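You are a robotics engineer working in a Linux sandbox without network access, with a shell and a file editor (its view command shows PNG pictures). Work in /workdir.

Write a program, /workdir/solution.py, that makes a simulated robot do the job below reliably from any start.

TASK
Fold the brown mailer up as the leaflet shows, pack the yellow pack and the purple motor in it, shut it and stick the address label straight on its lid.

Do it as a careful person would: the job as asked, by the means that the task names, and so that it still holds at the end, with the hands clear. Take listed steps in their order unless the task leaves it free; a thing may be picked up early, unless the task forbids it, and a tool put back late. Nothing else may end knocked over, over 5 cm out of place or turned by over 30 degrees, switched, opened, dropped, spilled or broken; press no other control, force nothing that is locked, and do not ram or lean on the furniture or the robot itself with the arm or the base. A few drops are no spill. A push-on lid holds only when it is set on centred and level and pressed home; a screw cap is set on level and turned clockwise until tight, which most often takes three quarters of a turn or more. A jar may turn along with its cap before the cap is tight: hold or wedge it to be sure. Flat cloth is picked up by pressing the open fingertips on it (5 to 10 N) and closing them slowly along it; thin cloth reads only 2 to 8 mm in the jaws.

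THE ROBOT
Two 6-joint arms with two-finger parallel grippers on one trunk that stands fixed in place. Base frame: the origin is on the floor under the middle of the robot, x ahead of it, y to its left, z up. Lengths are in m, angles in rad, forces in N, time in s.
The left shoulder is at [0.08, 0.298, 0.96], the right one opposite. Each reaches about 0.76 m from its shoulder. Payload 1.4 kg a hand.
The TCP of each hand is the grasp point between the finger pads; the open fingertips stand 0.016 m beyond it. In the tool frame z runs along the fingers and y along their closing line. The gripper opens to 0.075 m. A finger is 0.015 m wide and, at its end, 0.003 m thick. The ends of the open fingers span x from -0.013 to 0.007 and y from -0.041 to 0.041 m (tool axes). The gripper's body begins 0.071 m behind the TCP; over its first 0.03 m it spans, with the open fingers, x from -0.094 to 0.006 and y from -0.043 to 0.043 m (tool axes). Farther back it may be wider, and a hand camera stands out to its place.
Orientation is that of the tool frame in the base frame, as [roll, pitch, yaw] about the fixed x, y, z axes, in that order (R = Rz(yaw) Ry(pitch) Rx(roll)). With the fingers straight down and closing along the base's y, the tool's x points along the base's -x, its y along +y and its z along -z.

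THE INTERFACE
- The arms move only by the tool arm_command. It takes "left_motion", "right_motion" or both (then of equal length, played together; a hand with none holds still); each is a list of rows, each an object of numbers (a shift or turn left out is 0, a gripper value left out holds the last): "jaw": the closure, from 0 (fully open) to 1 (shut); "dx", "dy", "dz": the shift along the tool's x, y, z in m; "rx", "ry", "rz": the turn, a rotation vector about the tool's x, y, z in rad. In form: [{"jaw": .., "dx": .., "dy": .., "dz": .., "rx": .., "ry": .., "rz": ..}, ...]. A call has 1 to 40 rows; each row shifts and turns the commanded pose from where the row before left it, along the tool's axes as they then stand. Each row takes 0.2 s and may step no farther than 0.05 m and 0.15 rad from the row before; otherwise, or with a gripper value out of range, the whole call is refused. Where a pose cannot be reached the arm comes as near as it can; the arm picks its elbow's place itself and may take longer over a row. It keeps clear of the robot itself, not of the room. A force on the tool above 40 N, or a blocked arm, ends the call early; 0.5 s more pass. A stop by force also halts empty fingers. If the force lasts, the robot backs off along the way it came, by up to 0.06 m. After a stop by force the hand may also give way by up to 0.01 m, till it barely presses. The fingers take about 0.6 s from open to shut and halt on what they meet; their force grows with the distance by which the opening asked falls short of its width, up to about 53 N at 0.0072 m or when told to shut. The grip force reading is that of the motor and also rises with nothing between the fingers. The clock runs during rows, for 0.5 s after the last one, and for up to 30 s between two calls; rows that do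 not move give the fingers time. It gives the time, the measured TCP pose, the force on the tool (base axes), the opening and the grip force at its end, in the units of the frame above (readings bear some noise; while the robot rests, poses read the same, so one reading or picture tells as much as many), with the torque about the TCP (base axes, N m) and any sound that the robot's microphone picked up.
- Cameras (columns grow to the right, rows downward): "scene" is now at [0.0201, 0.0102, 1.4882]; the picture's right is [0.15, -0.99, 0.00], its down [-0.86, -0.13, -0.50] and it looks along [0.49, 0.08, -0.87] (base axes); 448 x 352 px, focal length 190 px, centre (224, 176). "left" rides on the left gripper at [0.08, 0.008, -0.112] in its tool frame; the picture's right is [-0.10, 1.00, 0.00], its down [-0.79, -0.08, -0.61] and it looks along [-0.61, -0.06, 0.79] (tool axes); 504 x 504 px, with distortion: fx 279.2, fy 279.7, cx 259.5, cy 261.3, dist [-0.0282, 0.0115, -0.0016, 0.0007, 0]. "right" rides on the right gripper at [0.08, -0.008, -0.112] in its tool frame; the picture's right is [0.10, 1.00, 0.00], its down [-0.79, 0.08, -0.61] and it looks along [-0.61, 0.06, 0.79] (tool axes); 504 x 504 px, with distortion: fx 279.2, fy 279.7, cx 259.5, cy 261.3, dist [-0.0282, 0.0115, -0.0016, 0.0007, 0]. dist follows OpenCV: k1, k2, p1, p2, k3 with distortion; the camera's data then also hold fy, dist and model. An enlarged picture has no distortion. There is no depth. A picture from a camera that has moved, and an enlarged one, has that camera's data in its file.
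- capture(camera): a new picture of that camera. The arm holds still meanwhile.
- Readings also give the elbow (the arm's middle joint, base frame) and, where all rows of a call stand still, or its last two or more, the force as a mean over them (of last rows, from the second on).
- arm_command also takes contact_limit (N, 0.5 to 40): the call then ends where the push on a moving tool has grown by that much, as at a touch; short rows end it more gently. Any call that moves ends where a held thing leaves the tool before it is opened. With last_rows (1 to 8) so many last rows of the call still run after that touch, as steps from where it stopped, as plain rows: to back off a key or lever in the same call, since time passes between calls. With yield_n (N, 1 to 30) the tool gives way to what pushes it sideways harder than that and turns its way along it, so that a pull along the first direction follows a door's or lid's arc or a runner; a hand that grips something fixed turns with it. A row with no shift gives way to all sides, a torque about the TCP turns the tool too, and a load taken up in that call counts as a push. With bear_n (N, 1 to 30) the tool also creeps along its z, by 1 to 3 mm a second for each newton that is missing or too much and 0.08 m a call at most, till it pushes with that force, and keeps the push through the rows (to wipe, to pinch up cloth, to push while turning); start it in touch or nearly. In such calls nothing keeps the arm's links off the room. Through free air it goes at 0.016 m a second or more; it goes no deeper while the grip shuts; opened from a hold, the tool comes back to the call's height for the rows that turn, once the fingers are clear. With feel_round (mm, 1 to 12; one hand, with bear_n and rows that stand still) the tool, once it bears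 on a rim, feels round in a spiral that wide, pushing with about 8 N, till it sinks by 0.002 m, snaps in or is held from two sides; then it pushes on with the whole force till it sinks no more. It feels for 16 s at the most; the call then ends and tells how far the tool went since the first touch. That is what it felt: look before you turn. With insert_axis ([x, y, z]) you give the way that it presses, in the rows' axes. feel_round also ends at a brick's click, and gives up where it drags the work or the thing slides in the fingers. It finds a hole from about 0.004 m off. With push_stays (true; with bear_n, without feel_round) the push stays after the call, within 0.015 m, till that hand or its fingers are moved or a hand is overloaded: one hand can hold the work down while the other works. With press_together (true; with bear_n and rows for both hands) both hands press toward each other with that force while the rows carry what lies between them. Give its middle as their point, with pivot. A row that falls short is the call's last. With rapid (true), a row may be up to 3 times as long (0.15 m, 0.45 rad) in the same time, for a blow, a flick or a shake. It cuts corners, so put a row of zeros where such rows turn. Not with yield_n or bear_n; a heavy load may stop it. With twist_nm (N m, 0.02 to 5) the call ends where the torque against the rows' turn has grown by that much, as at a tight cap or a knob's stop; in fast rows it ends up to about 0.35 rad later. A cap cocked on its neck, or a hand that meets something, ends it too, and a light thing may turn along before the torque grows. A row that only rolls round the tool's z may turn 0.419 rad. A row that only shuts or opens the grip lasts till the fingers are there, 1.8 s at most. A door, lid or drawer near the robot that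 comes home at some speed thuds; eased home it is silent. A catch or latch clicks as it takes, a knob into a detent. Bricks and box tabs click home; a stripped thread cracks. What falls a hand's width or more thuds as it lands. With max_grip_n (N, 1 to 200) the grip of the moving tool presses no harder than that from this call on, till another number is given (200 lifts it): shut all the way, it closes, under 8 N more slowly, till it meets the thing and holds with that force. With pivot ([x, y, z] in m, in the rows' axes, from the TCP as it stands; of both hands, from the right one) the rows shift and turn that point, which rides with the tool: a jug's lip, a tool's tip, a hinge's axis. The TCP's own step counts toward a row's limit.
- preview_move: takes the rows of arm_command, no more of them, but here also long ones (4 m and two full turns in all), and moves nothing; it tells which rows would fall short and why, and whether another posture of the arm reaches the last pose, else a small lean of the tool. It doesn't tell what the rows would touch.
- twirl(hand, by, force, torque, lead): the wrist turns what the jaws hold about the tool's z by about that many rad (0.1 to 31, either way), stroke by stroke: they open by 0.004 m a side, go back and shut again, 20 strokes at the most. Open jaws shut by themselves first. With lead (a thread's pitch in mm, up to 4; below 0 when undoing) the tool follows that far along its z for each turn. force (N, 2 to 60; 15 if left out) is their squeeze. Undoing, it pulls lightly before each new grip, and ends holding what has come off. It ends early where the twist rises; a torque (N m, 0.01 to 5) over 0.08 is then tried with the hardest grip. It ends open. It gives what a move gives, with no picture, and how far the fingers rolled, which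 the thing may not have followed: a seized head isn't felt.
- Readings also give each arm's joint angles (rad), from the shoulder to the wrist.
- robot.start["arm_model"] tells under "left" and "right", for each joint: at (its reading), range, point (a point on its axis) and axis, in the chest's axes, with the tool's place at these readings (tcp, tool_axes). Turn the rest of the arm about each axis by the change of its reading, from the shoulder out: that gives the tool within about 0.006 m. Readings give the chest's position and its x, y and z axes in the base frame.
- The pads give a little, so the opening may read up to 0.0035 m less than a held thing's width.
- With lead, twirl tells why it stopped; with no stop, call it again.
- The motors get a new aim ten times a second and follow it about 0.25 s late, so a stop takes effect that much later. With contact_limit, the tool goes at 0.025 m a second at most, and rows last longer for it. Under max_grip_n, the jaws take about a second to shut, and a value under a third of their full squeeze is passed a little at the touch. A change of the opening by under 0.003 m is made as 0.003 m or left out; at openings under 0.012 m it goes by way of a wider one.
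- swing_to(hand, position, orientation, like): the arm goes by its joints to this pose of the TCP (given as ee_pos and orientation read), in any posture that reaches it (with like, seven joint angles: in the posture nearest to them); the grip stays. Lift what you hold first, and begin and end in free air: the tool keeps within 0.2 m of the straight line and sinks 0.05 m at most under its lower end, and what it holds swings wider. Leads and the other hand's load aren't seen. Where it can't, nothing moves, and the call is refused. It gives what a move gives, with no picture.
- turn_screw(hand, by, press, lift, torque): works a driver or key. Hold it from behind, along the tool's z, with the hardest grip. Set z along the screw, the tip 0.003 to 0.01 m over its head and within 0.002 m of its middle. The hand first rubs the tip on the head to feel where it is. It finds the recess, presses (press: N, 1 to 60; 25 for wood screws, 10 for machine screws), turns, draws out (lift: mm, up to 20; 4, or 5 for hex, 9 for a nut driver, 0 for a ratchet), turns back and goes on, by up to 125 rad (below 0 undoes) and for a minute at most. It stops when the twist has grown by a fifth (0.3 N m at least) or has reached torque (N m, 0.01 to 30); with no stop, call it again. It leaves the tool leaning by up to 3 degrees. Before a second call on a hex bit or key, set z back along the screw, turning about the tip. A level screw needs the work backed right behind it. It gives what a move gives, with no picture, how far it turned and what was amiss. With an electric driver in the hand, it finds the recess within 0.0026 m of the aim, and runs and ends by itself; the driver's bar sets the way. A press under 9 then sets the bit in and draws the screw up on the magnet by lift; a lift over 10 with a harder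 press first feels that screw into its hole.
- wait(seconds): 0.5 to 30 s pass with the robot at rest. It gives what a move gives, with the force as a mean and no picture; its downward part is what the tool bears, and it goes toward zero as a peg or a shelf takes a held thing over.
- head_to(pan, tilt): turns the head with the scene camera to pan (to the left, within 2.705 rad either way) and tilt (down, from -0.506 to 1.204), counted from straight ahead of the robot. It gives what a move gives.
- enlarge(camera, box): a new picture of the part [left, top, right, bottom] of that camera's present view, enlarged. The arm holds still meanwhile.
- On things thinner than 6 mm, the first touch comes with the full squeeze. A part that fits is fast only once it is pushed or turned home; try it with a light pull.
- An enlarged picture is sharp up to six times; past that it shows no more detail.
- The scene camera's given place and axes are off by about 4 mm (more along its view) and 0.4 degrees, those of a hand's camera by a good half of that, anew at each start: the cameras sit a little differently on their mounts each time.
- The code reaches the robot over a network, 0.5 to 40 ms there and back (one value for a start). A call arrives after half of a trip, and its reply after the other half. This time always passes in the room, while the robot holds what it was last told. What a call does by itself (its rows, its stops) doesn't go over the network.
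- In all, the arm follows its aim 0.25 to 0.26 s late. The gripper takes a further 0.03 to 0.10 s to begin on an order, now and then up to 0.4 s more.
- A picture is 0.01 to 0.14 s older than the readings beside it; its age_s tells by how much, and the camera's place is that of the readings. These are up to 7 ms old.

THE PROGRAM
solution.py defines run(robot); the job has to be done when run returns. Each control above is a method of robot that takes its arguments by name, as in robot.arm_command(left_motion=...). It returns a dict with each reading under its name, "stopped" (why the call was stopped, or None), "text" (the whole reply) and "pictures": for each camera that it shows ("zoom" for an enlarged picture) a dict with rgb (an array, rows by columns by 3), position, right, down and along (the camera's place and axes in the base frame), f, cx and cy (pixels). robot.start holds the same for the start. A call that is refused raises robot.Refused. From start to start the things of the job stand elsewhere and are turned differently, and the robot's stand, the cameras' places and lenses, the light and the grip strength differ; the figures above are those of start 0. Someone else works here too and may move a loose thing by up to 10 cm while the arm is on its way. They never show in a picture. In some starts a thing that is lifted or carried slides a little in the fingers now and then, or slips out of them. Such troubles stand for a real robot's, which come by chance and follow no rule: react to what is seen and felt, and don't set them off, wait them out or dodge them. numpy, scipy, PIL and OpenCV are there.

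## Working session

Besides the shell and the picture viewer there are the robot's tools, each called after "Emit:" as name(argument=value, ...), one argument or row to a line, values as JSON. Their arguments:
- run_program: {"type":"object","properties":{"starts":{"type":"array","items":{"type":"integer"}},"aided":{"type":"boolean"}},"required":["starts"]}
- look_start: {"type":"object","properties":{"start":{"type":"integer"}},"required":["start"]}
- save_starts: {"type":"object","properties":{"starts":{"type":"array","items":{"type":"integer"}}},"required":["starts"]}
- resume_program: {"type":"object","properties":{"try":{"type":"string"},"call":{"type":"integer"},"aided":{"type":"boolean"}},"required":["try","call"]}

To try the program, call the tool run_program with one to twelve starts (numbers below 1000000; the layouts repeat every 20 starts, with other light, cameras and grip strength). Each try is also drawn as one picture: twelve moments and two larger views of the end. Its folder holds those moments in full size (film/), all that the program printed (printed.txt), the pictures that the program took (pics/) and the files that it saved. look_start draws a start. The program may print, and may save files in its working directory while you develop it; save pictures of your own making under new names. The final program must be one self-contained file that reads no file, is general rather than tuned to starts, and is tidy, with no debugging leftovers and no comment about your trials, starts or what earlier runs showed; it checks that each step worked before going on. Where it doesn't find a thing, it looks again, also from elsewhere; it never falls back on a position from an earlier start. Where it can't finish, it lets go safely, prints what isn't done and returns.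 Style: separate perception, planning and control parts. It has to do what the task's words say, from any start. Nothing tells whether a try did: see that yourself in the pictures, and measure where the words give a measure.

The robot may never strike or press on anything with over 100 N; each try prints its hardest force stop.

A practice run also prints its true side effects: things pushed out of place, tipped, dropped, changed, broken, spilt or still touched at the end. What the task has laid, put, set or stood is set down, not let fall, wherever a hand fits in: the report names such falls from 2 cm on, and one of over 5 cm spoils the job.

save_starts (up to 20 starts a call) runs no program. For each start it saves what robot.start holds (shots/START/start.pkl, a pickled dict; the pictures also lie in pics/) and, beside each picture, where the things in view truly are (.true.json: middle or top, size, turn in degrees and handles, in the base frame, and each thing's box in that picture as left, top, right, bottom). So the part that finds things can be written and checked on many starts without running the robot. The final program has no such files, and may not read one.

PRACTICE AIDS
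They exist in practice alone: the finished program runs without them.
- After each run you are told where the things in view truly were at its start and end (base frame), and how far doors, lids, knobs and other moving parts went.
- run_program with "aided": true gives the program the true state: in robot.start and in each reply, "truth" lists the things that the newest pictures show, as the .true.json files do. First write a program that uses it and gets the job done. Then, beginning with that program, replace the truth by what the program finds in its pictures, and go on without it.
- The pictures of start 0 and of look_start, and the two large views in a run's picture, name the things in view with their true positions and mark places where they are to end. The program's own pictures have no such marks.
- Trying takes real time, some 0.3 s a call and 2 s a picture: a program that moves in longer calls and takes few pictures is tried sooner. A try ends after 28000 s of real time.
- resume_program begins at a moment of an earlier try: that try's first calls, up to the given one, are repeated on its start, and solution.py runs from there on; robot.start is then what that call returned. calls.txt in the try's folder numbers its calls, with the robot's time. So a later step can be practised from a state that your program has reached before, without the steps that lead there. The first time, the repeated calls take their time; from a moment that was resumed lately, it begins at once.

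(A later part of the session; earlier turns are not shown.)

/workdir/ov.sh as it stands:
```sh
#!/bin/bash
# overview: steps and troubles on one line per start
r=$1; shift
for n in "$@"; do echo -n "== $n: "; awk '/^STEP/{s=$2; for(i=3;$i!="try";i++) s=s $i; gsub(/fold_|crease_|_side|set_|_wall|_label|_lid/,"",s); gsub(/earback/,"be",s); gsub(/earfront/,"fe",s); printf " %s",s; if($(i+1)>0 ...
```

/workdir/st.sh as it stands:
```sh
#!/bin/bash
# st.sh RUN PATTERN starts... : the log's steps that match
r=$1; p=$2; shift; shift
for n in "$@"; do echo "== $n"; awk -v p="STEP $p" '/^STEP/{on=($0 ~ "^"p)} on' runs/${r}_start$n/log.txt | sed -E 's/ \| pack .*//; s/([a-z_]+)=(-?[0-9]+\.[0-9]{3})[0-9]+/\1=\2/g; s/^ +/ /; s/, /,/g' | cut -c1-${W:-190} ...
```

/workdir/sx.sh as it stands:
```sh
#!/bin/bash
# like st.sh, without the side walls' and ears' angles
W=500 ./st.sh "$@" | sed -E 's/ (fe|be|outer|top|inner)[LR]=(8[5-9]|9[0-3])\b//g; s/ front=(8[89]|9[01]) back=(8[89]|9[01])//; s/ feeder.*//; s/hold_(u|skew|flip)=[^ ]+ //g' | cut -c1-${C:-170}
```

Emit:
run_program(
  starts=[40001,40124,40245,40368,40492,40514,40635,40757,40862,40970,41099,41100],
  aided=true,
)

```text
start 40001: the program ran to its end; ended at 867 s after 406 calls; force stops 0; side effects: none; picture: runs/086_start40001/film.png
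truly, at the start (base frame, m): brown mailer middle [0.465, -0.06, 0.75], turned -90.0 degrees; yellow pack middle [0.567, 0.15, 0.762], turned 59.0 degrees; brown mailer inside top [0.469, -0.06, 0.752], turned -90.0 degrees; purple motor middle [0.603, 0.313, 0.767], turned 2.0 degrees; address label middle [0.468, -0.375, 0.824], turned -90.0 degrees; brown mailer right front ear middle [0.382, -0.163, 0.75], turned to -0.0 degrees (shut 90.0, open 0.0); brown mailer front wall middle [0.381, -0.06, 0.75], turned to 0.0 degrees (shut 90.0, open 0.0); brown mailer right outer wall middle [0.465, -0.176, 0.75], turned to 0.0 degrees (shut 90.0, open 0.0); brown mailer left front ear middle [0.382, 0.043, 0.75], turned to -0.0 degrees (shut 90.0, open 0.0); brown mailer right wall top middle [0.465, -0.212, 0.75], turned to -0.0 degrees (shut 90.0, open 0.0); brown mailer right inner wall middle [0.465, -0.247, 0.75], turned to -0.0 degrees (shut 90.0, open 0.0); brown mailer left outer wall middle [0.465, 0.056, 0.75], turned to -0.0 degrees (shut 90.0, open 0.0); brown mailer right back ear middle [0.548, -0.163, 0.75], turned to 0.0 degrees (shut 90.0, open 0.0); parcel board middle [0.54, -0.06, 0.744], turned -90.0 degrees; brown mailer back wall middle [0.549, -0.06, 0.75], turned to -0.0 degrees (shut 90.0, open 0.0); brown mailer left wall top middle [0.465, 0.092, 0.75], turned to -0.0 degrees (shut 90.0, open 0.0)
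truly, at the end (base frame, m): brown mailer middle [0.425, 0.026, 0.75], turned -89.0 degrees; yellow pack middle [0.567, 0.15, 0.762], turned 59.0 degrees; brown mailer inside top [0.429, 0.026, 0.752], turned -89.0 degrees; purple motor middle [0.603, 0.313, 0.767], turned 2.0 degrees; address label middle [0.468, -0.375, 0.824], turned -90.0 degrees; label feeder middle [0.511, -0.375, 0.786], turned -90.0 degrees
truly, parts that move: brown mailer right front ear turns from 90 (shut) to 0 (open) degrees: -0 at the start, -11.6 to 167.7 on the way, 89.4 at the end; brown mailer front wall turns from 90 (shut) to 0 (open) degrees: 0 at the start, 0 to 140.5 on the way, 89.3 at the end; brown mailer right outer wall turns from 90 (shut) to 0 (open) degrees: 0 at the start, 0 to 90.3 on the way, 89.6 at the end; brown mailer left front ear turns from 90 (shut) to 0 (open) degrees: -0 at the start, -11.6 to 166.4 on the way, 89.4 at the end; brown mailer right wall top turns from 90 (shut) to 0 (open) degrees: -0 at the start, -0 to 98.2 on the way, 90 at the end; brown mailer right inner wall turns from 90 (shut) to 0 (open) degrees: -0 at the start, -0 to 110.1 on the way, 89.4 at the end; brown mailer left outer wall turns from 90 (shut) to 0 (open) degrees: -0 at the start, -0 to 90.4 on the way, 89.6 at the end; brown mailer right back ear turns from 90 (shut) to 0 (open) degrees: 0 at the start, -66.4 to 151 on the way, 89.4 at the end
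STOP ('pack', ('pack',))

start 40124: the program ran to its end; ended at 1179 s after 492 calls; force stops 0; side effects: none; picture: runs/086_start40124/film.png
truly, at the start (base frame, m): brown mailer middle [0.358, 0.193, 0.75], turned -90.0 degrees; yellow pack middle [0.531, 0.51, 0.762], turned 68.0 degrees; brown mailer inside top [0.362, 0.193, 0.752], turned -90.0 degrees; purple motor middle [0.263, 0.405, 0.767], turned 130.0 degrees; address label middle [0.358, -0.122, 0.824], turned -90.0 degrees; brown mailer right front ear middle [0.275, 0.091, 0.75], turned to -0.0 degrees (shut 90.0, open 0.0); brown mailer right wall top middle [0.357, 0.041, 0.75], turned to -0.0 degrees (shut 90.0, open 0.0); brown mailer right inner wall middle [0.356, 0.006, 0.75], turned to -0.0 degrees (shut 90.0, open 0.0); brown mailer right outer wall middle [0.357, 0.077, 0.75], turned to 0.0 degrees (shut 90.0, open 0.0); brown mailer front wall middle [0.274, 0.194, 0.75], turned to 0.0 degrees (shut 90.0, open 0.0); label feeder middle [0.401, -0.122, 0.786], turned -90.0 degrees; brown mailer right back ear middle [0.44, 0.09, 0.75], turned to 0.0 degrees (shut 90.0, open 0.0); brown mailer left front ear middle [0.276, 0.296, 0.75], turned to -0.0 degrees (shut 90.0, open 0.0); brown mailer left wall top middle [0.359, 0.345, 0.75], turned to -0.0 degrees (shut 90.0, open 0.0); brown mailer left inner wall middle [0.359, 0.38, 0.75], turned to -0.0 degrees (shut 90.0, open 0.0); brown mailer left outer wall middle [0.359, 0.309, 0.75], turned to -0.0 degrees (shut 90.0, open 0.0)
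truly, at the end (base frame, m): brown mailer middle [0.394, 0.056, 0.75], turned -86.0 degrees; purple motor middle [0.395, 0.084, 0.77], turned -176.0 degrees; address label middle [0.397, 0.05, 0.815], turned -86.0 degrees; model lighthouse middle [0.54, -0.61, 0.866], turned -90.0 degrees; teal platter middle [0.54, -0.61, 0.814], turned -90.0 degrees; label feeder middle [0.401, -0.122, 0.786], turned -90.0 degrees
truly, parts that move: brown mailer right front ear turns from 90 (shut) to 0 (open) degrees: -0 at the start, -11.2 to 162.8 on the way, 89.4 at the end; brown mailer right wall top turns from 90 (shut) to 0 (open) degrees: -0 at the start, -0 to 98.2 on the way, 90.8 at the end; brown mailer right inner wall turns from 90 (shut) to 0 (open) degrees: -0 at the start, -0 to 110.6 on the way, 88.6 at the end; brown mailer right outer wall turns from 90 (shut) to 0 (open) degrees: 0 at the start, 0 to 90.4 on the way, 89.6 at the end; brown mailer front wall turns from 90 (shut) to 0 (open) degrees: 0 at the start, 0 to 141.2 on the way, 89.2 at the end; brown mailer right back ear turns from 90 (shut) to 0 (open) degrees: 0 at the start, -55.8 to 152.1 on the way, 89.5 at the end; brown mailer left front ear turns from 90 (shut) to 0 (open) degrees: -0 at the start, -11.2 to 164.8 on the way, 89.4 at the end; brown mailer left wall top turns from 90 (shut) to 0 (open) degrees: -0 at the start, -0.1 to 98 on the way, 90.2 at the end
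DONE ('smooth_label', ())

start 40245: the program ran to its end; ended at 1451 s after 642 calls; force stops 0; side effects: none; picture: runs/086_start40245/film.png
truly, at the start (base frame, m): brown mailer middle [0.429, 0.019, 0.75], turned -107.0 degrees; yellow pack middle [0.436, 0.324, 0.762], turned 61.0 degrees; brown mailer inside top [0.433, 0.018, 0.752], turned -107.0 degrees; purple motor middle [0.647, 0.181, 0.767], turned -150.0 degrees; address label middle [0.461, -0.306, 0.824], turned -90.0 degrees; brown mailer right front ear middle [0.321, -0.055, 0.75], turned to -0.0 degrees (shut 90.0, open 0.0); brown mailer right outer wall middle [0.396, -0.092, 0.75], turned to 0.0 degrees (shut 90.0, open 0.0); brown mailer right wall top middle [0.386, -0.126, 0.75], turned to -0.0 degrees (shut 90.0, open 0.0); brown mailer right inner wall middle [0.376, -0.16, 0.75], turned to -0.0 degrees (shut 90.0, open 0.0); brown mailer front wall middle [0.349, 0.043, 0.75], turned to 0.0 degrees (shut 90.0, open 0.0); brown mailer left front ear middle [0.38, 0.141, 0.75], turned to -0.0 degrees (shut 90.0, open 0.0); brown mailer right back ear middle [0.479, -0.103, 0.75], turned to 0.0 degrees (shut 90.0, open 0.0); brown mailer left outer wall middle [0.462, 0.13, 0.75], turned to -0.0 degrees (shut 90.0, open 0.0); brown mailer left wall top middle [0.473, 0.165, 0.75], turned to -0.0 degrees (shut 90.0, open 0.0); brown mailer left inner wall middle [0.483, 0.198, 0.75], turned to -0.0 degrees (shut 90.0, open 0.0); brown mailer back wall middle [0.51, -0.005, 0.75], turned to -0.0 degrees (shut 90.0, open 0.0)
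truly, at the end (base frame, m): brown mailer middle [0.447, -0.01, 0.75], turned -96.0 degrees; purple motor middle [0.45, 0.017, 0.77], turned 175.0 degrees; address label middle [0.452, -0.025, 0.815], turned -96.0 degrees; label feeder middle [0.504, -0.305, 0.786], turned -90.0 degrees
truly, parts that move: brown mailer right front ear turns from 90 (shut) to 0 (open) degrees: -0 at the start, -14 to 170.1 on the way, 89.5 at the end; brown mailer right outer wall turns from 90 (shut) to 0 (open) degrees: 0 at the start, 0 to 90.4 on the way, 89.6 at the end; brown mailer right wall top turns from 90 (shut) to 0 (open) degrees: -0 at the start, -0 to 98.2 on the way, 90.4 at the end; brown mailer right inner wall turns from 90 (shut) to 0 (open) degrees: -0 at the start, -0 to 109.8 on the way, 89 at the end; brown mailer front wall turns from 90 (shut) to 0 (open) degrees: 0 at the start, -0.1 to 141.7 on the way, 89.2 at the end; brown mailer left front ear turns from 90 (shut) to 0 (open) degrees: -0 at the start, -14 to 166 on the way, 89.4 at the end; brown mailer right back ear turns from 90 (shut) to 0 (open) degrees: 0 at the start, -43.5 to 156.9 on the way, 89.5 at the end; brown mailer left outer wall turns from 90 (shut) to 0 (open) degrees: -0 at the start, -0 to 90.4 on the way, 89.6 at the end
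DONE ('smooth_label', ())

start 40368: the program ran to its end; ended at 1129 s after 490 calls; force stops 0; side effects: none; picture: runs/086_start40368/film.png
truly, at the start (base frame, m): brown mailer middle [0.413, 0.027, 0.75], turned -89.0 degrees; yellow pack middle [0.518, 0.386, 0.762], turned -144.0 degrees; brown mailer inside top [0.417, 0.027, 0.752], turned -89.0 degrees; purple motor middle [0.363, 0.379, 0.767], turned 159.0 degrees; address label middle [0.419, -0.288, 0.824], turned -89.0 degrees; brown mailer right front ear middle [0.332, -0.076, 0.75], turned to -0.0 degrees (shut 90.0, open 0.0); brown mailer front wall middle [0.329, 0.026, 0.75], turned to 0.0 degrees (shut 90.0, open 0.0); brown mailer right outer wall middle [0.414, -0.089, 0.75], turned to 0.0 degrees (shut 90.0, open 0.0); brown mailer right wall top middle [0.415, -0.125, 0.75], turned to -0.0 degrees (shut 90.0, open 0.0); brown mailer right inner wall middle [0.415, -0.159, 0.75], turned to -0.0 degrees (shut 90.0, open 0.0); brown mailer left front ear middle [0.329, 0.129, 0.75], turned to -0.0 degrees (shut 90.0, open 0.0); brown mailer right back ear middle [0.497, -0.074, 0.75], turned to 0.0 degrees (shut 90.0, open 0.0); parcel board middle [0.488, 0.028, 0.744], turned -89.0 degrees; brown mailer back wall middle [0.497, 0.028, 0.75], turned to -0.0 degrees (shut 90.0, open 0.0); brown mailer left outer wall middle [0.412, 0.143, 0.75], turned to -0.0 degrees (shut 90.0, open 0.0); label feeder middle [0.462, -0.287, 0.786], turned -89.0 degrees
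truly, at the end (base frame, m): brown mailer middle [0.454, 0.012, 0.75], turned -84.0 degrees; purple motor middle [0.453, 0.038, 0.77], turned -174.0 degrees; address label middle [0.459, 0.002, 0.815], turned -83.0 degrees; label feeder middle [0.462, -0.287, 0.786], turned -89.0 degrees; model lighthouse middle [0.59, -0.71, 0.866], turned -90.0 degrees; teal platter middle [0.59, -0.71, 0.814], turned -90.0 degrees
truly, parts that move: brown mailer right front ear turns from 90 (shut) to 0 (open) degrees: -0 at the start, -9 to 168.1 on the way, 89.4 at the end; brown mailer front wall turns from 90 (shut) to 0 (open) degrees: 0 at the start, 0 to 139.4 on the way, 89.2 at the end; brown mailer right outer wall turns from 90 (shut) to 0 (open) degrees: 0 at the start, 0 to 90.4 on the way, 89.6 at the end; brown mailer right wall top turns from 90 (shut) to 0 (open) degrees: -0 at the start, -0 to 98.3 on the way, 90.2 at the end; brown mailer right inner wall turns from 90 (shut) to 0 (open) degrees: -0 at the start, -0 to 111.5 on the way, 89.2 at the end; brown mailer left front ear turns from 90 (shut) to 0 (open) degrees: -0 at the start, -9 to 168.3 on the way, 89.4 at the end; brown mailer right back ear turns from 90 (shut) to 0 (open) degrees: 0 at the start, -55 to 151.4 on the way, 89.5 at the end; brown mailer back wall turns from 90 (shut) to 0 (open) degrees: -0 at the start, -0 to 155.3 on the way, 91.2 at the end
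DONE ('smooth_label', ())

start 40492: the program ran to its end; ended at 1166 s after 494 calls; force stops 0; side effects: none; picture: runs/086_start40492/film.png
truly, at the start (base frame, m): brown mailer middle [0.357, 0.03, 0.75], turned -91.0 degrees; yellow pack middle [0.504, 0.251, 0.762], turned -137.0 degrees; brown mailer inside top [0.361, 0.03, 0.752], turned -91.0 degrees; purple motor middle [0.288, 0.35, 0.767], turned 112.0 degrees; address label middle [0.355, -0.285, 0.824], turned -91.0 degrees; brown mailer right front ear middle [0.273, -0.072, 0.75], turned to -0.0 degrees (shut 90.0, open 0.0); brown mailer front wall middle [0.273, 0.031, 0.75], turned to 0.0 degrees (shut 90.0, open 0.0); brown mailer right outer wall middle [0.355, -0.086, 0.75], turned to 0.0 degrees (shut 90.0, open 0.0); brown mailer right wall top middle [0.355, -0.122, 0.75], turned to -0.0 degrees (shut 90.0, open 0.0); brown mailer right inner wall middle [0.354, -0.157, 0.75], turned to -0.0 degrees (shut 90.0, open 0.0); brown mailer left front ear middle [0.276, 0.133, 0.75], turned to -0.0 degrees (shut 90.0, open 0.0); brown mailer right back ear middle [0.438, -0.074, 0.75], turned to 0.0 degrees (shut 90.0, open 0.0); brown mailer left wall top middle [0.359, 0.181, 0.75], turned to -0.0 degrees (shut 90.0, open 0.0); brown mailer left outer wall middle [0.359, 0.146, 0.75], turned to -0.0 degrees (shut 90.0, open 0.0); brown mailer left inner wall middle [0.36, 0.216, 0.75], turned to -0.0 degrees (shut 90.0, open 0.0); parcel board middle [0.432, 0.028, 0.744], turned -91.0 degrees
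truly, at the end (base frame, m): brown mailer middle [0.44, 0.009, 0.75], turned -82.0 degrees; purple motor middle [0.438, 0.039, 0.77], turned -172.0 degrees; address label middle [0.446, -0.005, 0.815], turned -82.0 degrees; label feeder middle [0.398, -0.286, 0.786], turned -91.0 degrees; model lighthouse middle [0.54, -0.71, 0.866], turned -90.0 degrees; teal platter middle [0.54, -0.71, 0.814], turned -90.0 degrees
truly, parts that move: brown mailer right front ear turns from 90 (shut) to 0 (open) degrees: -0 at the start, -12.2 to 165.3 on the way, 89.4 at the end; brown mailer front wall turns from 90 (shut) to 0 (open) degrees: 0 at the start, 0 to 140.8 on the way, 89.2 at the end; brown mailer right outer wall turns from 90 (shut) to 0 (open) degrees: 0 at the start, 0 to 90.4 on the way, 89.6 at the end; brown mailer right wall top turns from 90 (shut) to 0 (open) degrees: -0 at the start, -0 to 98.2 on the way, 89.9 at the end; brown mailer right inner wall turns from 90 (shut) to 0 (open) degrees: -0 at the start, -0 to 111 on the way, 89.5 at the end; brown mailer left front ear turns from 90 (shut) to 0 (open) degrees: -0 at the start, -12.1 to 166.4 on the way, 89.4 at the end; brown mailer right back ear turns from 90 (shut) to 0 (open) degrees: 0 at the start, -50.8 to 154.7 on the way, 89.5 at the end; brown mailer left wall top turns from 90 (shut) to 0 (open) degrees: -0 at the start, -0.2 to 98.2 on the way, 90.7 at the end
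DONE ('smooth_label', ())

start 40514: the program ran to its end; ended at 1170 s after 506 calls; force stops 0; side effects: none; picture: runs/086_start40514/film.png
truly, at the start (base frame, m): brown mailer middle [0.462, -0.015, 0.75], turned -90.0 degrees; yellow pack middle [0.548, 0.306, 0.762], turned 172.0 degrees; brown mailer inside top [0.466, -0.015, 0.752], turned -90.0 degrees; purple motor middle [0.434, 0.329, 0.767], turned 100.0 degrees; address label middle [0.468, -0.33, 0.824], turned -90.0 degrees; brown mailer left front ear middle [0.379, 0.087, 0.75], turned to -0.0 degrees (shut 90.0, open 0.0); brown mailer left wall top middle [0.461, 0.136, 0.75], turned to -0.0 degrees (shut 90.0, open 0.0); brown mailer left inner wall middle [0.461, 0.171, 0.75], turned to -0.0 degrees (shut 90.0, open 0.0); brown mailer left outer wall middle [0.461, 0.101, 0.75], turned to -0.0 degrees (shut 90.0, open 0.0); brown mailer front wall middle [0.379, -0.016, 0.75], turned to 0.0 degrees (shut 90.0, open 0.0); brown mailer right front ear middle [0.381, -0.119, 0.75], turned to -0.0 degrees (shut 90.0, open 0.0); brown mailer right outer wall middle [0.463, -0.131, 0.75], turned to 0.0 degrees (shut 90.0, open 0.0); brown mailer left back ear middle [0.544, 0.088, 0.75], turned to 0.0 degrees (shut 90.0, open 0.0); brown mailer right wall top middle [0.464, -0.167, 0.75], turned to -0.0 degrees (shut 90.0, open 0.0); brown mailer right inner wall middle [0.464, -0.202, 0.75], turned to -0.0 degrees (shut 90.0, open 0.0); parcel board middle [0.537, -0.015, 0.744], turned -90.0 degrees
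truly, at the end (base frame, m): purple motor middle [0.464, 0.044, 0.77], turned -172.0 degrees; address label middle [0.471, 0.005, 0.815], turned -84.0 degrees; label feeder middle [0.511, -0.33, 0.786], turned -90.0 degrees
truly, parts that move: brown mailer left front ear turns from 90 (shut) to 0 (open) degrees: -0 at the start, -11.3 to 168.5 on the way, 89.5 at the end; brown mailer left wall top turns from 90 (shut) to 0 (open) degrees: -0 at the start, -0.1 to 98.2 on the way, 90.2 at the end; brown mailer left inner wall turns from 90 (shut) to 0 (open) degrees: -0 at the start, -0 to 111.8 on the way, 89.1 at the end; brown mailer left outer wall turns from 90 (shut) to 0 (open) degrees: -0 at the start, -0 to 90.4 on the way, 89.6 at the end; brown mailer front wall turns from 90 (shut) to 0 (open) degrees: 0 at the start, 0 to 140.4 on the way, 89.2 at the end; brown mailer right front ear turns from 90 (shut) to 0 (open) degrees: -0 at the start, -11.3 to 168.9 on the way, 89.4 at the end; brown mailer right outer wall turns from 90 (shut) to 0 (open) degrees: 0 at the start, 0 to 90.4 on the way, 89.6 at the end; brown mailer left back ear turns from 90 (shut) to 0 (open) degrees: 0 at the start, -53 to 167.6 on the way, 89.5 at the end
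DONE ('smooth_label', ())

start 40635: the program ran to its end; ended at 1176 s after 486 calls; force stops 0; side effects: none; picture: runs/086_start40635/film.png
truly, at the start (base frame, m): brown mailer middle [0.359, 0.187, 0.75], turned -104.0 degrees; yellow pack middle [0.533, 0.365, 0.762], turned -111.0 degrees; brown mailer inside top [0.363, 0.186, 0.752], turned -104.0 degrees; purple motor middle [0.467, 0.465, 0.767], turned 154.0 degrees; address label middle [0.365, -0.217, 0.824], turned -90.0 degrees; brown mailer right inner wall middle [0.314, 0.006, 0.75], turned to -0.0 degrees (shut 90.0, open 0.0); brown mailer right wall top middle [0.323, 0.04, 0.75], turned to -0.0 degrees (shut 90.0, open 0.0); brown mailer right front ear middle [0.254, 0.107, 0.75], turned to -0.0 degrees (shut 90.0, open 0.0); brown mailer left front ear middle [0.304, 0.307, 0.75], turned to -0.0 degrees (shut 90.0, open 0.0); brown mailer right outer wall middle [0.331, 0.075, 0.75], turned to 0.0 degrees (shut 90.0, open 0.0); brown mailer left inner wall middle [0.404, 0.368, 0.75], turned to -0.0 degrees (shut 90.0, open 0.0); brown mailer left wall top middle [0.396, 0.335, 0.75], turned to -0.0 degrees (shut 90.0, open 0.0); brown mailer left outer wall middle [0.387, 0.3, 0.75], turned to -0.0 degrees (shut 90.0, open 0.0); brown mailer right back ear middle [0.415, 0.068, 0.75], turned to 0.0 degrees (shut 90.0, open 0.0); brown mailer front wall middle [0.278, 0.207, 0.75], turned to 0.0 degrees (shut 90.0, open 0.0); brown mailer left back ear middle [0.464, 0.267, 0.75], turned to 0.0 degrees (shut 90.0, open 0.0)
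truly, at the end (base frame, m): brown mailer middle [0.445, -0.018, 0.75], turned -98.0 degrees; purple motor middle [0.452, 0.007, 0.77], turned 171.0 degrees; address label middle [0.445, -0.028, 0.815], turned -97.0 degrees; model lighthouse middle [0.54, -0.66, 0.866], turned -90.0 degrees; label feeder middle [0.408, -0.217, 0.786], turned -91.0 degrees; teal platter middle [0.54, -0.66, 0.814], turned -90.0 degrees
truly, parts that move: brown mailer right inner wall turns from 90 (shut) to 0 (open) degrees: -0 at the start, -0 to 110.6 on the way, 89.7 at the end; brown mailer right wall top turns from 90 (shut) to 0 (open) degrees: -0 at the start, -0 to 98.1 on the way, 89.6 at the end; brown mailer right front ear turns from 90 (shut) to 0 (open) degrees: -0 at the start, -14.2 to 167.5 on the way, 89.4 at the end; brown mailer left front ear turns from 90 (shut) to 0 (open) degrees: -0 at the start, -14.2 to 166 on the way, 89.4 at the end; brown mailer right outer wall turns from 90 (shut) to 0 (open) degrees: 0 at the start, 0 to 90.4 on the way, 89.6 at the end; brown mailer left inner wall turns from 90 (shut) to 0 (open) degrees: -0 at the start, -0 to 110.8 on the way, 87.9 at the end; brown mailer left wall top turns from 90 (shut) to 0 (open) degrees: -0 at the start, -0.2 to 98.2 on the way, 91.5 at the end; brown mailer left outer wall turns from 90 (shut) to 0 (open) degrees: -0 at the start, -0 to 90.4 on the way, 89.6 at the end
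DONE ('smooth_label', ())

start 40757: the program ran to its end; ended at 1336 s after 577 calls; force stops 0; side effects: none; picture: runs/086_start40757/film.png
truly, at the start (base frame, m): brown mailer middle [0.519, -0.087, 0.75], turned 32.0 degrees; yellow pack middle [0.679, 0.183, 0.762], turned -111.0 degrees; brown mailer inside top [0.517, -0.084, 0.752], turned 32.0 degrees; purple motor middle [0.427, 0.308, 0.767], turned 130.0 degrees; address label middle [0.468, -0.375, 0.824], turned -90.0 degrees; brown mailer tuck flap middle [0.389, 0.121, 0.75], turned to -0.0 degrees (shut 90.0, open 0.0); brown mailer left lid wing middle [0.35, 0.003, 0.75], turned to 0.0 degrees (shut 90.0, open 0.0); brown mailer lid middle [0.431, 0.054, 0.75], turned to -0.0 degrees (shut 90.0, open 0.0); brown mailer left back ear middle [0.388, -0.072, 0.75], turned to 0.0 degrees (shut 90.0, open 0.0); brown mailer back wall middle [0.474, -0.016, 0.75], turned to -0.0 degrees (shut 90.0, open 0.0); brown mailer right lid wing middle [0.512, 0.105, 0.75], turned to 0.0 degrees (shut 90.0, open 0.0); brown mailer left inner wall middle [0.361, -0.186, 0.75], turned to -0.0 degrees (shut 90.0, open 0.0); brown mailer left wall top middle [0.39, -0.168, 0.75], turned to -0.0 degrees (shut 90.0, open 0.0); brown mailer left outer wall middle [0.421, -0.149, 0.75], turned to -0.0 degrees (shut 90.0, open 0.0); brown mailer right back ear middle [0.562, 0.037, 0.75], turned to 0.0 degrees (shut 90.0, open 0.0); parcel board middle [0.54, -0.06, 0.744], turned -90.0 degrees
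truly, at the end (base frame, m): brown mailer middle [0.411, -0.128, 0.75], turned -86.0 degrees; purple motor middle [0.409, -0.101, 0.77], turned -177.0 degrees; address label middle [0.418, -0.136, 0.815], turned -86.0 degrees; label feeder middle [0.511, -0.375, 0.786], turned -90.0 degrees; brown mailer right wall top middle [0.416, -0.208, 0.816], turned to 89.8 degrees (shut 90.0, open 0.0); brown mailer right outer wall middle [0.416, -0.211, 0.783], turned to 89.6 degrees (shut 90.0, open 0.0); brown mailer right inner wall middle [0.416, -0.204, 0.784], turned to 89.5 degrees (shut 90.0, open 0.0); brown mailer right lid wing middle [0.417, -0.196, 0.79], turned to 98.0 degrees (shut 90.0, open 0.0); brown mailer front wall middle [0.359, -0.131, 0.783], turned to 89.2 degrees (shut 90.0, open 0.0); brown mailer tuck flap middle [0.362, -0.131, 0.782], turned to 88.1 degrees (shut 90.0, open 0.0); brown mailer lid middle [0.411, -0.128, 0.813], turned to 91.5 degrees (shut 90.0, open 0.0); brown mailer back wall middle [0.461, -0.124, 0.783], turned to 91.2 degrees (shut 90.0, open 0.0)
truly, parts that move: brown mailer tuck flap turns from 90 (shut) to 0 (open) degrees: -0 at the start, -1.9 to 88.8 on the way, 88.1 at the end; brown mailer left lid wing turns from 90 (shut) to 0 (open) degrees: 0 at the start, -0.9 to 166.6 on the way, 98.9 at the end; brown mailer lid turns from 90 (shut) to 0 (open) degrees: -0 at the start, -7 to 91.5 on the way, 91.5 at the end; brown mailer left back ear turns from 90 (shut) to 0 (open) degrees: 0 at the start, -36.1 to 152.8 on the way, 89.5 at the end; brown mailer back wall turns from 90 (shut) to 0 (open) degrees: -0 at the start, -0.4 to 150.2 on the way, 91.2 at the end; brown mailer right lid wing turns from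 90 (shut) to 0 (open) degrees: 0 at the start, 0 to 164.8 on the way, 98 at the end; brown mailer left inner wall turns from 90 (shut) to 0 (open) degrees: -0 at the start, -0 to 110.3 on the way, 88.9 at the end; brown mailer left wall top turns from 90 (shut) to 0 (open) degrees: -0 at the start, -0 to 98.6 on the way, 90.5 at the end
DONE ('smooth_label', ())

start 40862: the program ran to its end; ended at 1309 s after 527 calls; force stops 0; side effects: none; picture: runs/086_start40862/film.png
truly, at the start (base frame, m): brown mailer middle [0.483, 0.034, 0.75], turned 43.0 degrees; yellow pack middle [0.574, 0.303, 0.762], turned -67.0 degrees; brown mailer inside top [0.481, 0.037, 0.752], turned 43.0 degrees; purple motor middle [0.33, 0.331, 0.767], turned 87.0 degrees; address label middle [0.416, -0.242, 0.824], turned -90.0 degrees; brown mailer left inner wall middle [0.347, -0.094, 0.75], turned to -0.0 degrees (shut 90.0, open 0.0); brown mailer left back ear middle [0.352, 0.024, 0.75], turned to 0.0 degrees (shut 90.0, open 0.0); brown mailer left wall top middle [0.373, -0.07, 0.75], turned to -0.0 degrees (shut 90.0, open 0.0); brown mailer left outer wall middle [0.399, -0.045, 0.75], turned to -0.0 degrees (shut 90.0, open 0.0); brown mailer left lid wing middle [0.3, 0.09, 0.75], turned to 0.0 degrees (shut 90.0, open 0.0); brown mailer left front ear middle [0.465, -0.096, 0.75], turned to -0.0 degrees (shut 90.0, open 0.0); brown mailer back wall middle [0.426, 0.096, 0.75], turned to -0.0 degrees (shut 90.0, open 0.0); brown mailer lid middle [0.37, 0.156, 0.75], turned to -0.0 degrees (shut 90.0, open 0.0); label feeder middle [0.459, -0.242, 0.786], turned -90.0 degrees; parcel board middle [0.487, 0.073, 0.744], turned -90.0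 degrees; brown mailer tuck flap middle [0.316, 0.213, 0.75], turned to -0.0 degrees (shut 90.0, open 0.0)
truly, at the end (base frame, m): purple motor middle [0.446, 0.012, 0.77], turned -4.0 degrees; address label middle [0.45, -0.025, 0.815], turned -96.0 degrees; label feeder middle [0.459, -0.242, 0.786], turned -90.0 degrees; model lighthouse middle [0.59, -0.71, 0.866], turned -90.0 degrees; teal platter middle [0.59, -0.71, 0.814], turned -90.0 degrees
truly, parts that move: brown mailer left inner wall turns from 90 (shut) to 0 (open) degrees: -0 at the start, -0.1 to 111.4 on the way, 87.2 at the end; brown mailer left back ear turns from 90 (shut) to 0 (open) degrees: 0 at the start, -46.6 to 158 on the way, 89.5 at the end; brown mailer left wall top turns from 90 (shut) to 0 (open) degrees: -0 at the start, -0 to 98 on the way, 92.1 at the end; brown mailer left outer wall turns from 90 (shut) to 0 (open) degrees: -0 at the start, -0 to 90.4 on the way, 89.6 at the end; brown mailer left lid wing turns from 90 (shut) to 0 (open) degrees: 0 at the start, 0 to 165.9 on the way, 98.5 at the end; brown mailer left front ear turns from 90 (shut) to 0 (open) degrees: -0 at the start, -16.5 to 172 on the way, 89.4 at the end; brown mailer back wall turns from 90 (shut) to 0 (open) degrees: -0 at the start, -0 to 152.9 on the way, 91.1 at the end; brown mailer lid turns from 90 (shut) to 0 (open) degrees: -0 at the start, -7.3 to 91.5 on the way, 91.5 at the end
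DONE ('smooth_label', ())

start 40970: the program ran to its end; ended at 1380 s after 576 calls; force stops 0; side effects: none; picture: runs/086_start40970/film.png
truly, at the start (base frame, m): brown mailer middle [0.478, 0.103, 0.75], turned -151.0 degrees; yellow pack middle [0.351, 0.312, 0.762], turned 62.0 degrees; brown mailer inside top [0.48, 0.1, 0.752], turned -151.0 degrees; purple motor middle [0.451, 0.385, 0.767], turned 142.0 degrees; address label middle [0.412, -0.273, 0.824], turned -90.0 degrees; brown mailer right inner wall middle [0.314, 0.014, 0.75], turned to -0.0 degrees (shut 90.0, open 0.0); brown mailer right wall top middle [0.345, 0.03, 0.75], turned to -0.0 degrees (shut 90.0, open 0.0); brown mailer right outer wall middle [0.377, 0.048, 0.75], turned to 0.0 degrees (shut 90.0, open 0.0); brown mailer right back ear middle [0.428, -0.018, 0.75], turned to 0.0 degrees (shut 90.0, open 0.0); brown mailer right lid wing middle [0.474, -0.088, 0.75], turned to 0.0 degrees (shut 90.0, open 0.0); brown mailer right front ear middle [0.349, 0.127, 0.75], turned to -0.0 degrees (shut 90.0, open 0.0); parcel board middle [0.483, 0.042, 0.744], turned -90.0 degrees; label feeder middle [0.455, -0.273, 0.786], turned -90.0 degrees; brown mailer front wall middle [0.438, 0.177, 0.75], turned to 0.0 degrees (shut 90.0, open 0.0); brown mailer back wall middle [0.519, 0.03, 0.75], turned to -0.0 degrees (shut 90.0, open 0.0); brown mailer lid middle [0.558, -0.043, 0.75], turned to -0.0 degrees (shut 90.0, open 0.0)
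truly, at the end (base frame, m): brown mailer middle [0.361, 0.134, 0.75], turned -90.0 degrees; brown mailer inside top [0.365, 0.134, 0.752], turned -90.0 degrees; purple motor middle [0.361, 0.167, 0.77], turned 173.0 degrees; address label middle [0.371, 0.121, 0.815], turned -90.0 degrees; label feeder middle [0.455, -0.273, 0.786], turned -90.0 degrees; brown mailer left wall top middle [0.362, 0.214, 0.815], turned to 91.9 degrees (shut 90.0, open 0.0); brown mailer left outer wall middle [0.362, 0.217, 0.783], turned to 89.6 degrees (shut 90.0, open 0.0); brown mailer left inner wall middle [0.362, 0.21, 0.784], turned to 87.4 degrees (shut 90.0, open 0.0); brown mailer left lid wing middle [0.363, 0.203, 0.789], turned to 95.4 degrees (shut 90.0, open 0.0); model lighthouse middle [0.59, -0.71, 0.866], turned -90.0 degrees; teal platter middle [0.59, -0.71, 0.814], turned -90.0 degrees
truly, parts that move: brown mailer right inner wall turns from 90 (shut) to 0 (open) degrees: -0 at the start, -0 to 110.8 on the way, 89.5 at the end; brown mailer right wall top turns from 90 (shut) to 0 (open) degrees: -0 at the start, -0 to 98.2 on the way, 89.8 at the end; brown mailer right outer wall turns from 90 (shut) to 0 (open) degrees: 0 at the start, 0 to 90.4 on the way, 89.6 at the end; brown mailer right back ear turns from 90 (shut) to 0 (open) degrees: 0 at the start, -18.5 to 156.7 on the way, 89.5 at the end; brown mailer right lid wing turns from 90 (shut) to 0 (open) degrees: 0 at the start, 0 to 166.5 on the way, 98.7 at the end; brown mailer right front ear turns from 90 (shut) to 0 (open) degrees: -0 at the start, -14.9 to 163.7 on the way, 89.4 at the end; brown mailer front wall turns from 90 (shut) to 0 (open) degrees: 0 at the start, 0 to 142.1 on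 the way, 89.2 at the end; brown mailer back wall turns from 90 (shut) to 0 (open) degrees: -0 at the start, -0 to 144.5 on the way, 91.2 at the end
DONE ('smooth_label', ())

start 41099: the program ran to its end; ended at 1252 s after 528 calls; force stops 0; side effects: none; picture: runs/086_start41099/film.png
truly, at the start (base frame, m): brown mailer middle [0.402, -0.1, 0.75], turned -69.0 degrees; yellow pack middle [0.479, 0.215, 0.762], turned 52.0 degrees; brown mailer inside top [0.406, -0.098, 0.752], turned -69.0 degrees; purple motor middle [0.346, 0.281, 0.767], turned 150.0 degrees; address label middle [0.414, -0.394, 0.824], turned -89.0 degrees; brown mailer left inner wall middle [0.334, 0.074, 0.75], turned to -0.0 degrees (shut 90.0, open 0.0); brown mailer right front ear middle [0.362, -0.225, 0.75], turned to -0.0 degrees (shut 90.0, open 0.0); brown mailer left wall top middle [0.347, 0.042, 0.75], turned to -0.0 degrees (shut 90.0, open 0.0); brown mailer front wall middle [0.324, -0.13, 0.75], turned to 0.0 degrees (shut 90.0, open 0.0); brown mailer left outer wall middle [0.36, 0.008, 0.75], turned to -0.0 degrees (shut 90.0, open 0.0); brown mailer right outer wall middle [0.444, -0.208, 0.75], turned to 0.0 degrees (shut 90.0, open 0.0); brown mailer right wall top middle [0.457, -0.241, 0.75], turned to -0.0 degrees (shut 90.0, open 0.0); brown mailer left front ear middle [0.288, -0.034, 0.75], turned to -0.0 degrees (shut 90.0, open 0.0); brown mailer left back ear middle [0.442, 0.026, 0.75], turned to 0.0 degrees (shut 90.0, open 0.0); brown mailer right inner wall middle [0.47, -0.274, 0.75], turned to -0.0 degrees (shut 90.0, open 0.0); brown mailer right back ear middle [0.516, -0.165, 0.75], turned to 0.0 degrees (shut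 90.0, open 0.0)
truly, at the end (base frame, m): brown mailer middle [0.457, -0.01, 0.75], turned -95.0 degrees; purple motor middle [0.462, 0.016, 0.77], turned 177.0 degrees; address label middle [0.459, -0.021, 0.815], turned -95.0 degrees; label feeder middle [0.457, -0.393, 0.786], turned -89.0 degrees
truly, parts that move: brown mailer left inner wall turns from 90 (shut) to 0 (open) degrees: -0 at the start, -0 to 111.6 on the way, 89 at the end; brown mailer right front ear turns from 90 (shut) to 0 (open) degrees: -0 at the start, -12.2 to 169.2 on the way, 89.4 at the end; brown mailer left wall top turns from 90 (shut) to 0 (open) degrees: -0 at the start, -0.2 to 98 on the way, 90.4 at the end; brown mailer front wall turns from 90 (shut) to 0 (open) degrees: 0 at the start, 0 to 140.8 on the way, 89.2 at the end; brown mailer left outer wall turns from 90 (shut) to 0 (open) degrees: -0 at the start, -0 to 90.4 on the way, 89.6 at the end; brown mailer right outer wall turns from 90 (shut) to 0 (open) degrees: 0 at the start, -0.1 to 90.4 on the way, 89.6 at the end; brown mailer right wall top turns from 90 (shut) to 0 (open) degrees: -0 at the start, -0 to 97.9 on the way, 89.8 at the end; brown mailer left front ear turns from 90 (shut) to 0 (open) degrees: -0 at the start, -12.2 to 168.1 on the way, 89.4 at the end
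DONE ('smooth_label', ())

start 41100: the program ran to its end; ended at 1244 s after 525 calls; force stops 0; side effects: none; picture: runs/086_start41100/film.png
truly, at the start (base frame, m): brown mailer middle [0.392, 0.072, 0.75], turned -72.0 degrees; yellow pack middle [0.349, 0.377, 0.762], turned -173.0 degrees; brown mailer inside top [0.396, 0.073, 0.752], turned -72.0 degrees; purple motor middle [0.447, 0.413, 0.767], turned 127.0 degrees; address label middle [0.41, -0.261, 0.824], turned -90.0 degrees; brown mailer left inner wall middle [0.334, 0.25, 0.75], turned to -0.0 degrees (shut 90.0, open 0.0); brown mailer left wall top middle [0.345, 0.216, 0.75], turned to -0.0 degrees (shut 90.0, open 0.0); brown mailer left outer wall middle [0.356, 0.182, 0.75], turned to -0.0 degrees (shut 90.0, open 0.0); brown mailer left back ear middle [0.439, 0.195, 0.75], turned to 0.0 degrees (shut 90.0, open 0.0); brown mailer left front ear middle [0.282, 0.144, 0.75], turned to -0.0 degrees (shut 90.0, open 0.0); label feeder middle [0.453, -0.261, 0.786], turned -90.0 degrees; brown mailer left lid wing middle [0.52, 0.214, 0.75], turned to 0.0 degrees (shut 90.0, open 0.0); brown mailer back wall middle [0.472, 0.098, 0.75], turned to -0.0 degrees (shut 90.0, open 0.0); brown mailer front wall middle [0.312, 0.046, 0.75], turned to 0.0 degrees (shut 90.0, open 0.0); brown mailer lid middle [0.55, 0.123, 0.75], turned to -0.0 degrees (shut 90.0, open 0.0); parcel board middle [0.48, 0.055, 0.744], turned -90.0 degrees
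truly, at the end (base frame, m): brown mailer middle [0.416, 0.068, 0.75], turned -85.0 degrees; yellow pack middle [0.393, 0.172, 0.762], turned -175.0 degrees; brown mailer inside top [0.42, 0.069, 0.752], turned -85.0 degrees; purple motor middle [0.447, 0.413, 0.767], turned 127.0 degrees; address label middle [0.41, -0.261, 0.824], turned -90.0 degrees; label feeder middle [0.453, -0.261, 0.786], turned -90.0 degrees; model lighthouse middle [0.59, -0.71, 0.866], turned -90.0 degrees; teal platter middle [0.59, -0.71, 0.814], turned -90.0 degrees; brown mailer left lid wing middle [0.459, 0.169, 0.865], turned to 0.3 degrees (shut 90.0, open 0.0)
truly, parts that move: brown mailer left inner wall turns from 90 (shut) to 0 (open) degrees: -0 at the start, -0 to 110.2 on the way, 94.7 at the end; brown mailer left wall top turns from 90 (shut) to 0 (open) degrees: -0 at the start, -0 to 98.1 on the way, 84.7 at the end; brown mailer left outer wall turns from 90 (shut) to 0 (open) degrees: -0 at the start, -0 to 90.4 on the way, 89.6 at the end; brown mailer left back ear turns from 90 (shut) to 0 (open) degrees: 0 at the start, -53 to 161.5 on the way, 89.5 at the end; brown mailer left front ear turns from 90 (shut) to 0 (open) degrees: -0 at the start, -10.4 to 164 on the way, 89.4 at the end; brown mailer left lid wing turns from 90 (shut) to 0 (open) degrees: 0 at the start, 0 to 0.6 on the way, 0.3 at the end; brown mailer back wall turns from 90 (shut) to 0 (open) degrees: -0 at the start, -0 to 154.7 on the way, 89.7 at the end; brown mailer front wall turns from 90 (shut) to 0 (open) degrees: 0 at the start, -0.1 to 140 on the way, 89.5 at the end
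STOP ('pack', ('pack',))
```

```bash
cd /workdir; ./ov.sh 086 40001 40124 40245 40368 40492 40514 40635 40757 40862 40970 41099 41100 | sed 's/begin front back back68 //' | cut -c1-520
```

```text
== 40001:  beL~ beL beR~ beR feL feR back87 rollL seatL rollR~ rollR seatL seatR packpack~ packpack[the pack is not in sight] packpack#1@346[the pack is not in sight] packpack#2@366[the pack is not in sight] packpack#3@386[the pack is not in sight] packpack#4@406 => STOP ('pack', ('pack',)) t=865 cpu=315
== 40124:  beL beR~ beR feL feR back87 rollL seatL rollR~ rollR seatL seatR packpack~ packpack packmotor wingL wingR~ wingR tuck~ tuck shut~ shut stick smooth => DONE ('smooth_label', ()) t=1178 cpu=383
== 40245:  begin[the jaws missed the front wall] begin#1@85[the jaws missed the front wall] begin#2@108[the jaws missed the front wall] begin#3@131 front back back68 beL~ beL beR feL feR back87 rollL[a pose is out of reach] seatL rollR~ rollR seatL seatR packpack~ packpack[stopped in row 8 (left hand): the held] packpack#1@398[stopped in row 5 (left hand): the held] packpack#2@422 packmotor packmotor#1@473 mislaypack nudgepack mislaymotor nudgemotor wingL wingR tuck~ tuck shut stick smooth => DONE ('smooth_label', 
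== 40368:  beL beR~ beR feL feR back87 rollL seatL rollR~ rollR seatL seatR packpack~ packpack[stopped in row 4 (left hand): the held] packpack#1@331 packmotor wingL wingR tuck~ tuck shut stick smooth => DONE ('smooth_label', ()) t=1127 cpu=364
== 40492:  beL beR~ beR feL feR back87 rollL seatL rollR~ rollR seatL seatR packpack~ packpack packmotor mislaypack nudgepack mislaymotor wingL wingR tuck~ tuck shut stick smooth => DONE ('smooth_label', ()) t=1165 cpu=380
== 40514:  beL beR~ beR feL feR back87 rollL~ rollL seatL rollR seatL seatR packpack~ packpack packmotor mislaypack nudgepack mislaymotor nudgemotor wingL wingR tuck~ tuck shut stick smooth => DONE ('smooth_label', ()) t=1169 cpu=365
== 40635:  beL~ beL beR~ beR feL feR back87 rollL seatL rollR~ rollR seatL seatR~ seatR packpack packmotor wingL wingR~ wingR tuck~ tuck shut stick smooth => DONE ('smooth_label', ()) t=1174 cpu=402
== 40757:  begin front back~ back back68 beL~ beL beR~ beR feL feR back87 rollL~ rollL seatL rollR seatL seatR packpack~ packpack packpack#1@361 packmotor mislaypack nudgepack mislaymotor nudgemotor wingL wingR tuck~ tuck shut~ shut stick smooth => DONE ('smooth_label', ()) t=1334 cpu=474
== 40862:  begin~ begin front back[no room to fold the back wall] back#1@113~ back#1@127 back68 beL~ beL beR~ beR feL feR back87 back87#1@245 rollL seatL rollR~ rollR seatL seatR packpack~ packpack packmotor wingL wingR tuck~ tuck shut stick smooth => DONE ('smooth_label', ()) t=1308 cpu=519
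== 40970:  begin front back~ back back68 beL~ beL beR~ beR beR#1@189 feL feR back87 rollL seatL rollR~ rollR seatL seatR packpack~ packpack packmotor mislaypack nudgepack mislaymotor nudgemotor wingL wingR~ wingR tuck~ tuck shut~ shut stick smooth => DONE ('smooth_label', ()) t=1379 cpu=490
== 41099:  beL beR~ beR feL feR back87 rollL~ rollL seatL flatten_wingR rollR~ rollR seatL seatR packpack~ packpack packpack#1@369 packmotor wingL wingR tuck~ tuck shut stick smooth => DONE ('smooth_label', ()) t=1251 cpu=423
== 41100:  beL beR feL feR back87 rollL~ rollL seatL rollR~ rollR seatL seatR packpack~ packpack[stopped in row 6 (left hand): the held] packpack#1@325[stopped in row 8 (left hand): the held] packpack#2@348[the mailer has been moved] packpack#2@374[the mailer has been moved] packpack#2@398[the mailer has been moved] packpack#3@424[the mailer has been moved] packpack#3@447[the mailer has been moved] packpack#3@473[the mailer has been moved] packpack#3@499[the mailer has been moved] packpack#4@525 => STOP ('pack', ('
```

```bash
cd /workdir && C=170 ./sx.sh 086 'pack pack' 40001 41100 | head -70
```

```text
== 40001
STEP pack pack try 0 call 312 t=804
 plan move the mailer left u=-0.028 skew=-2.26e-07 flip=0.956 room 19 cost 2 3s 
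 1 c315 l o36 e[0,-2,3] F[2,-1,-1] | 481 71 -81.0
 2 c317 l o2 e[0,0,1] F[-1,-1,0] | 480 71 -81.0
 7 c318 l o2 e[-1,1,1] F[0,-2,0] | 476 27 -89.0
 9 c319 l o36 e[0,1,-3] F[1,0,0] | 476 27 -89.0
 TROUBLE Postponed 
 look p325 470 23 -89.2 feL=94 feR=96 
STEP pack pack try 0 call 326 t=826
 TROUBLE Trouble the pack is not in sight
 look p345 469 24 -89.0 feL=94 feR=96 
STEP pack pack try 1 call 346 t=837
 TROUBLE Trouble the pack is not in sight
 look p365 469 25 -89.0 feL=94 feR=96 
STEP pack pack try 2 call 366 t=846
 TROUBLE Trouble the pack is not in sight
 look p385 469 25 -89.1 feL=94 feR=96 
STEP pack pack try 3 call 386 t=856
 TROUBLE Trouble the pack is not in sight
 look p405 469 25 -89.0 feL=94 feR=96 
STEP pack pack try 4 call 406 t=865
STOP ('pack',('pack',)) t=865 cpu=315
== 41100
STEP pack pack try 0 call 286 t=745
 plan move the mailer left u=0.028 skew=0.004 flip=0.631 room 19 cost 5 3s 
 1 c289 l o36 e[2,-2,0] F[-1,0,2] | 479 193 -78.0
 2 c291 l o2 e[2,-1,0] F[0,0,0] | 480 194 -78.0
 7 c292 l o2 e[2,-2,0] F[-3,2,0] | 478 19 -90.0
 9 c293 l o36 e[1,-1,-4] F[-2,4,-1] | 478 19 -90.0
 TROUBLE Postponed 
 look p299 474 22 -90.3 feL=96 feR=94 beR=84 
STEP pack pack try 0 call 300 t=770
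 close p301 pack 344 377 7 (0 -2 -0) motor 444 417 128 (2 1 0)
 plan move the pack left quarter=2.45 tilt=30.7 lean=-22 turn=0 about=-0.38 room 7 cost 38 2s 
 1 c304 l o68 e[0,0,-2] F[-1,0,1] | 478 19 -90.0
 confirm 0.08 p305
 2 c309 l o68 e[1,-1,0] F[-5,-4,10] | 478 19 -90.0
 3 c311 l o46 e[4,6,-1] F[0,0,1] | 478 19 -90.0
 4 c312 l o41 e[0,4,-4] F[-2,0,-1] | 478 19 -90.0
 TEXT 313 arm_command ['stopped in row 6 (left hand): the held thing left the tool; the commanded pose is now the measured one']
 TROUBLE Trouble stopped in row 6 (left hand): the held thing left the tool; the commanded pose is now the measured one
 look p324 474 22 -90.3 feL=96 feR=94 beR=84 
STEP pack pack try 1 call 325 t=801
 close p326 pack 396 308 5 (-0 -2 -0) motor 442 416 135 (1 1 8)
 plan move the pack left quarter=2.95 tilt=33.6 lean=-6.47e-05 turn=0 about=-1 room 6 cost 14 2s 
 1 c329 l o68 e[-1,0,0] F[-4,0,0] | 478 19 -90.0
 confirm 0.48 p330
 2 c332 l o68 e[0,0,0] F[0,-1,1] | 478 19 -90.0
 3 c334 l o39 e[3,0,1] F[1,0,0] | 478 19 -90.0
 4 c335 l o39 e[-2,0,-3] F[0,0,-1] | 478 19 -90.0
 TEXT 336 arm_command ['heard: thud','stopped in row 8 (left hand): the held thing left the tool; the commanded pose is now the measured one']
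 TROUBLE Trouble stopped in row 8 (left hand): the held thing left the tool; the commanded pose is now the measured one
 look p347 475 22 -90.3 feL=96 feR=94 beR=84 
STEP pack pack try 2 call 348 t=835
 close p349 pack 403 128 2 (0 -1 0) motor 443 417 128 (1 1 1)
 plan move the pack left quarter=2.83 tilt=29.7 lean=-0.002 turn=0 about=-0.443 room -2 cost 59 2s 
 1 c352 l o68 e[1,-1,4] F[0,0,2] | 478 19 -90.0
 confirm 0.36 p353
 2 c357 l o68 e[0,-1,-1] F[0,0,1] | 478 19 -90.0
 3 c359 l o49 e[-3,1,-3] F[1,0,2] | 475 30 -87.0
 4 c360 l o49 e[-12,7,-12] F[0,0,-1] | 465 36 -87.0
 6 c362 l o49 e[-4,3,-2] F[-1,2,-1] | 491 -99 -91.0
 bare 0.479 p363
 TROUBLE Postponed the mailer has been moved
 look p373 472 33 -87.4 feL=96 feR=94 beR=84 
STEP pack pack try 2 call 374 t=894
 close p375 pack 401 134 2 (1 0 -1) motor 443 416 129 (2 1 2)
 plan move the pack left quarter=2.67 tilt=30.4 lean=-2.67e-05 turn=0 about=-0.639 room 2 cost 46 2s 
 1 c378 l o68 e[-1,1,2] F[0,0,-1] | 476 31 -87.0
```

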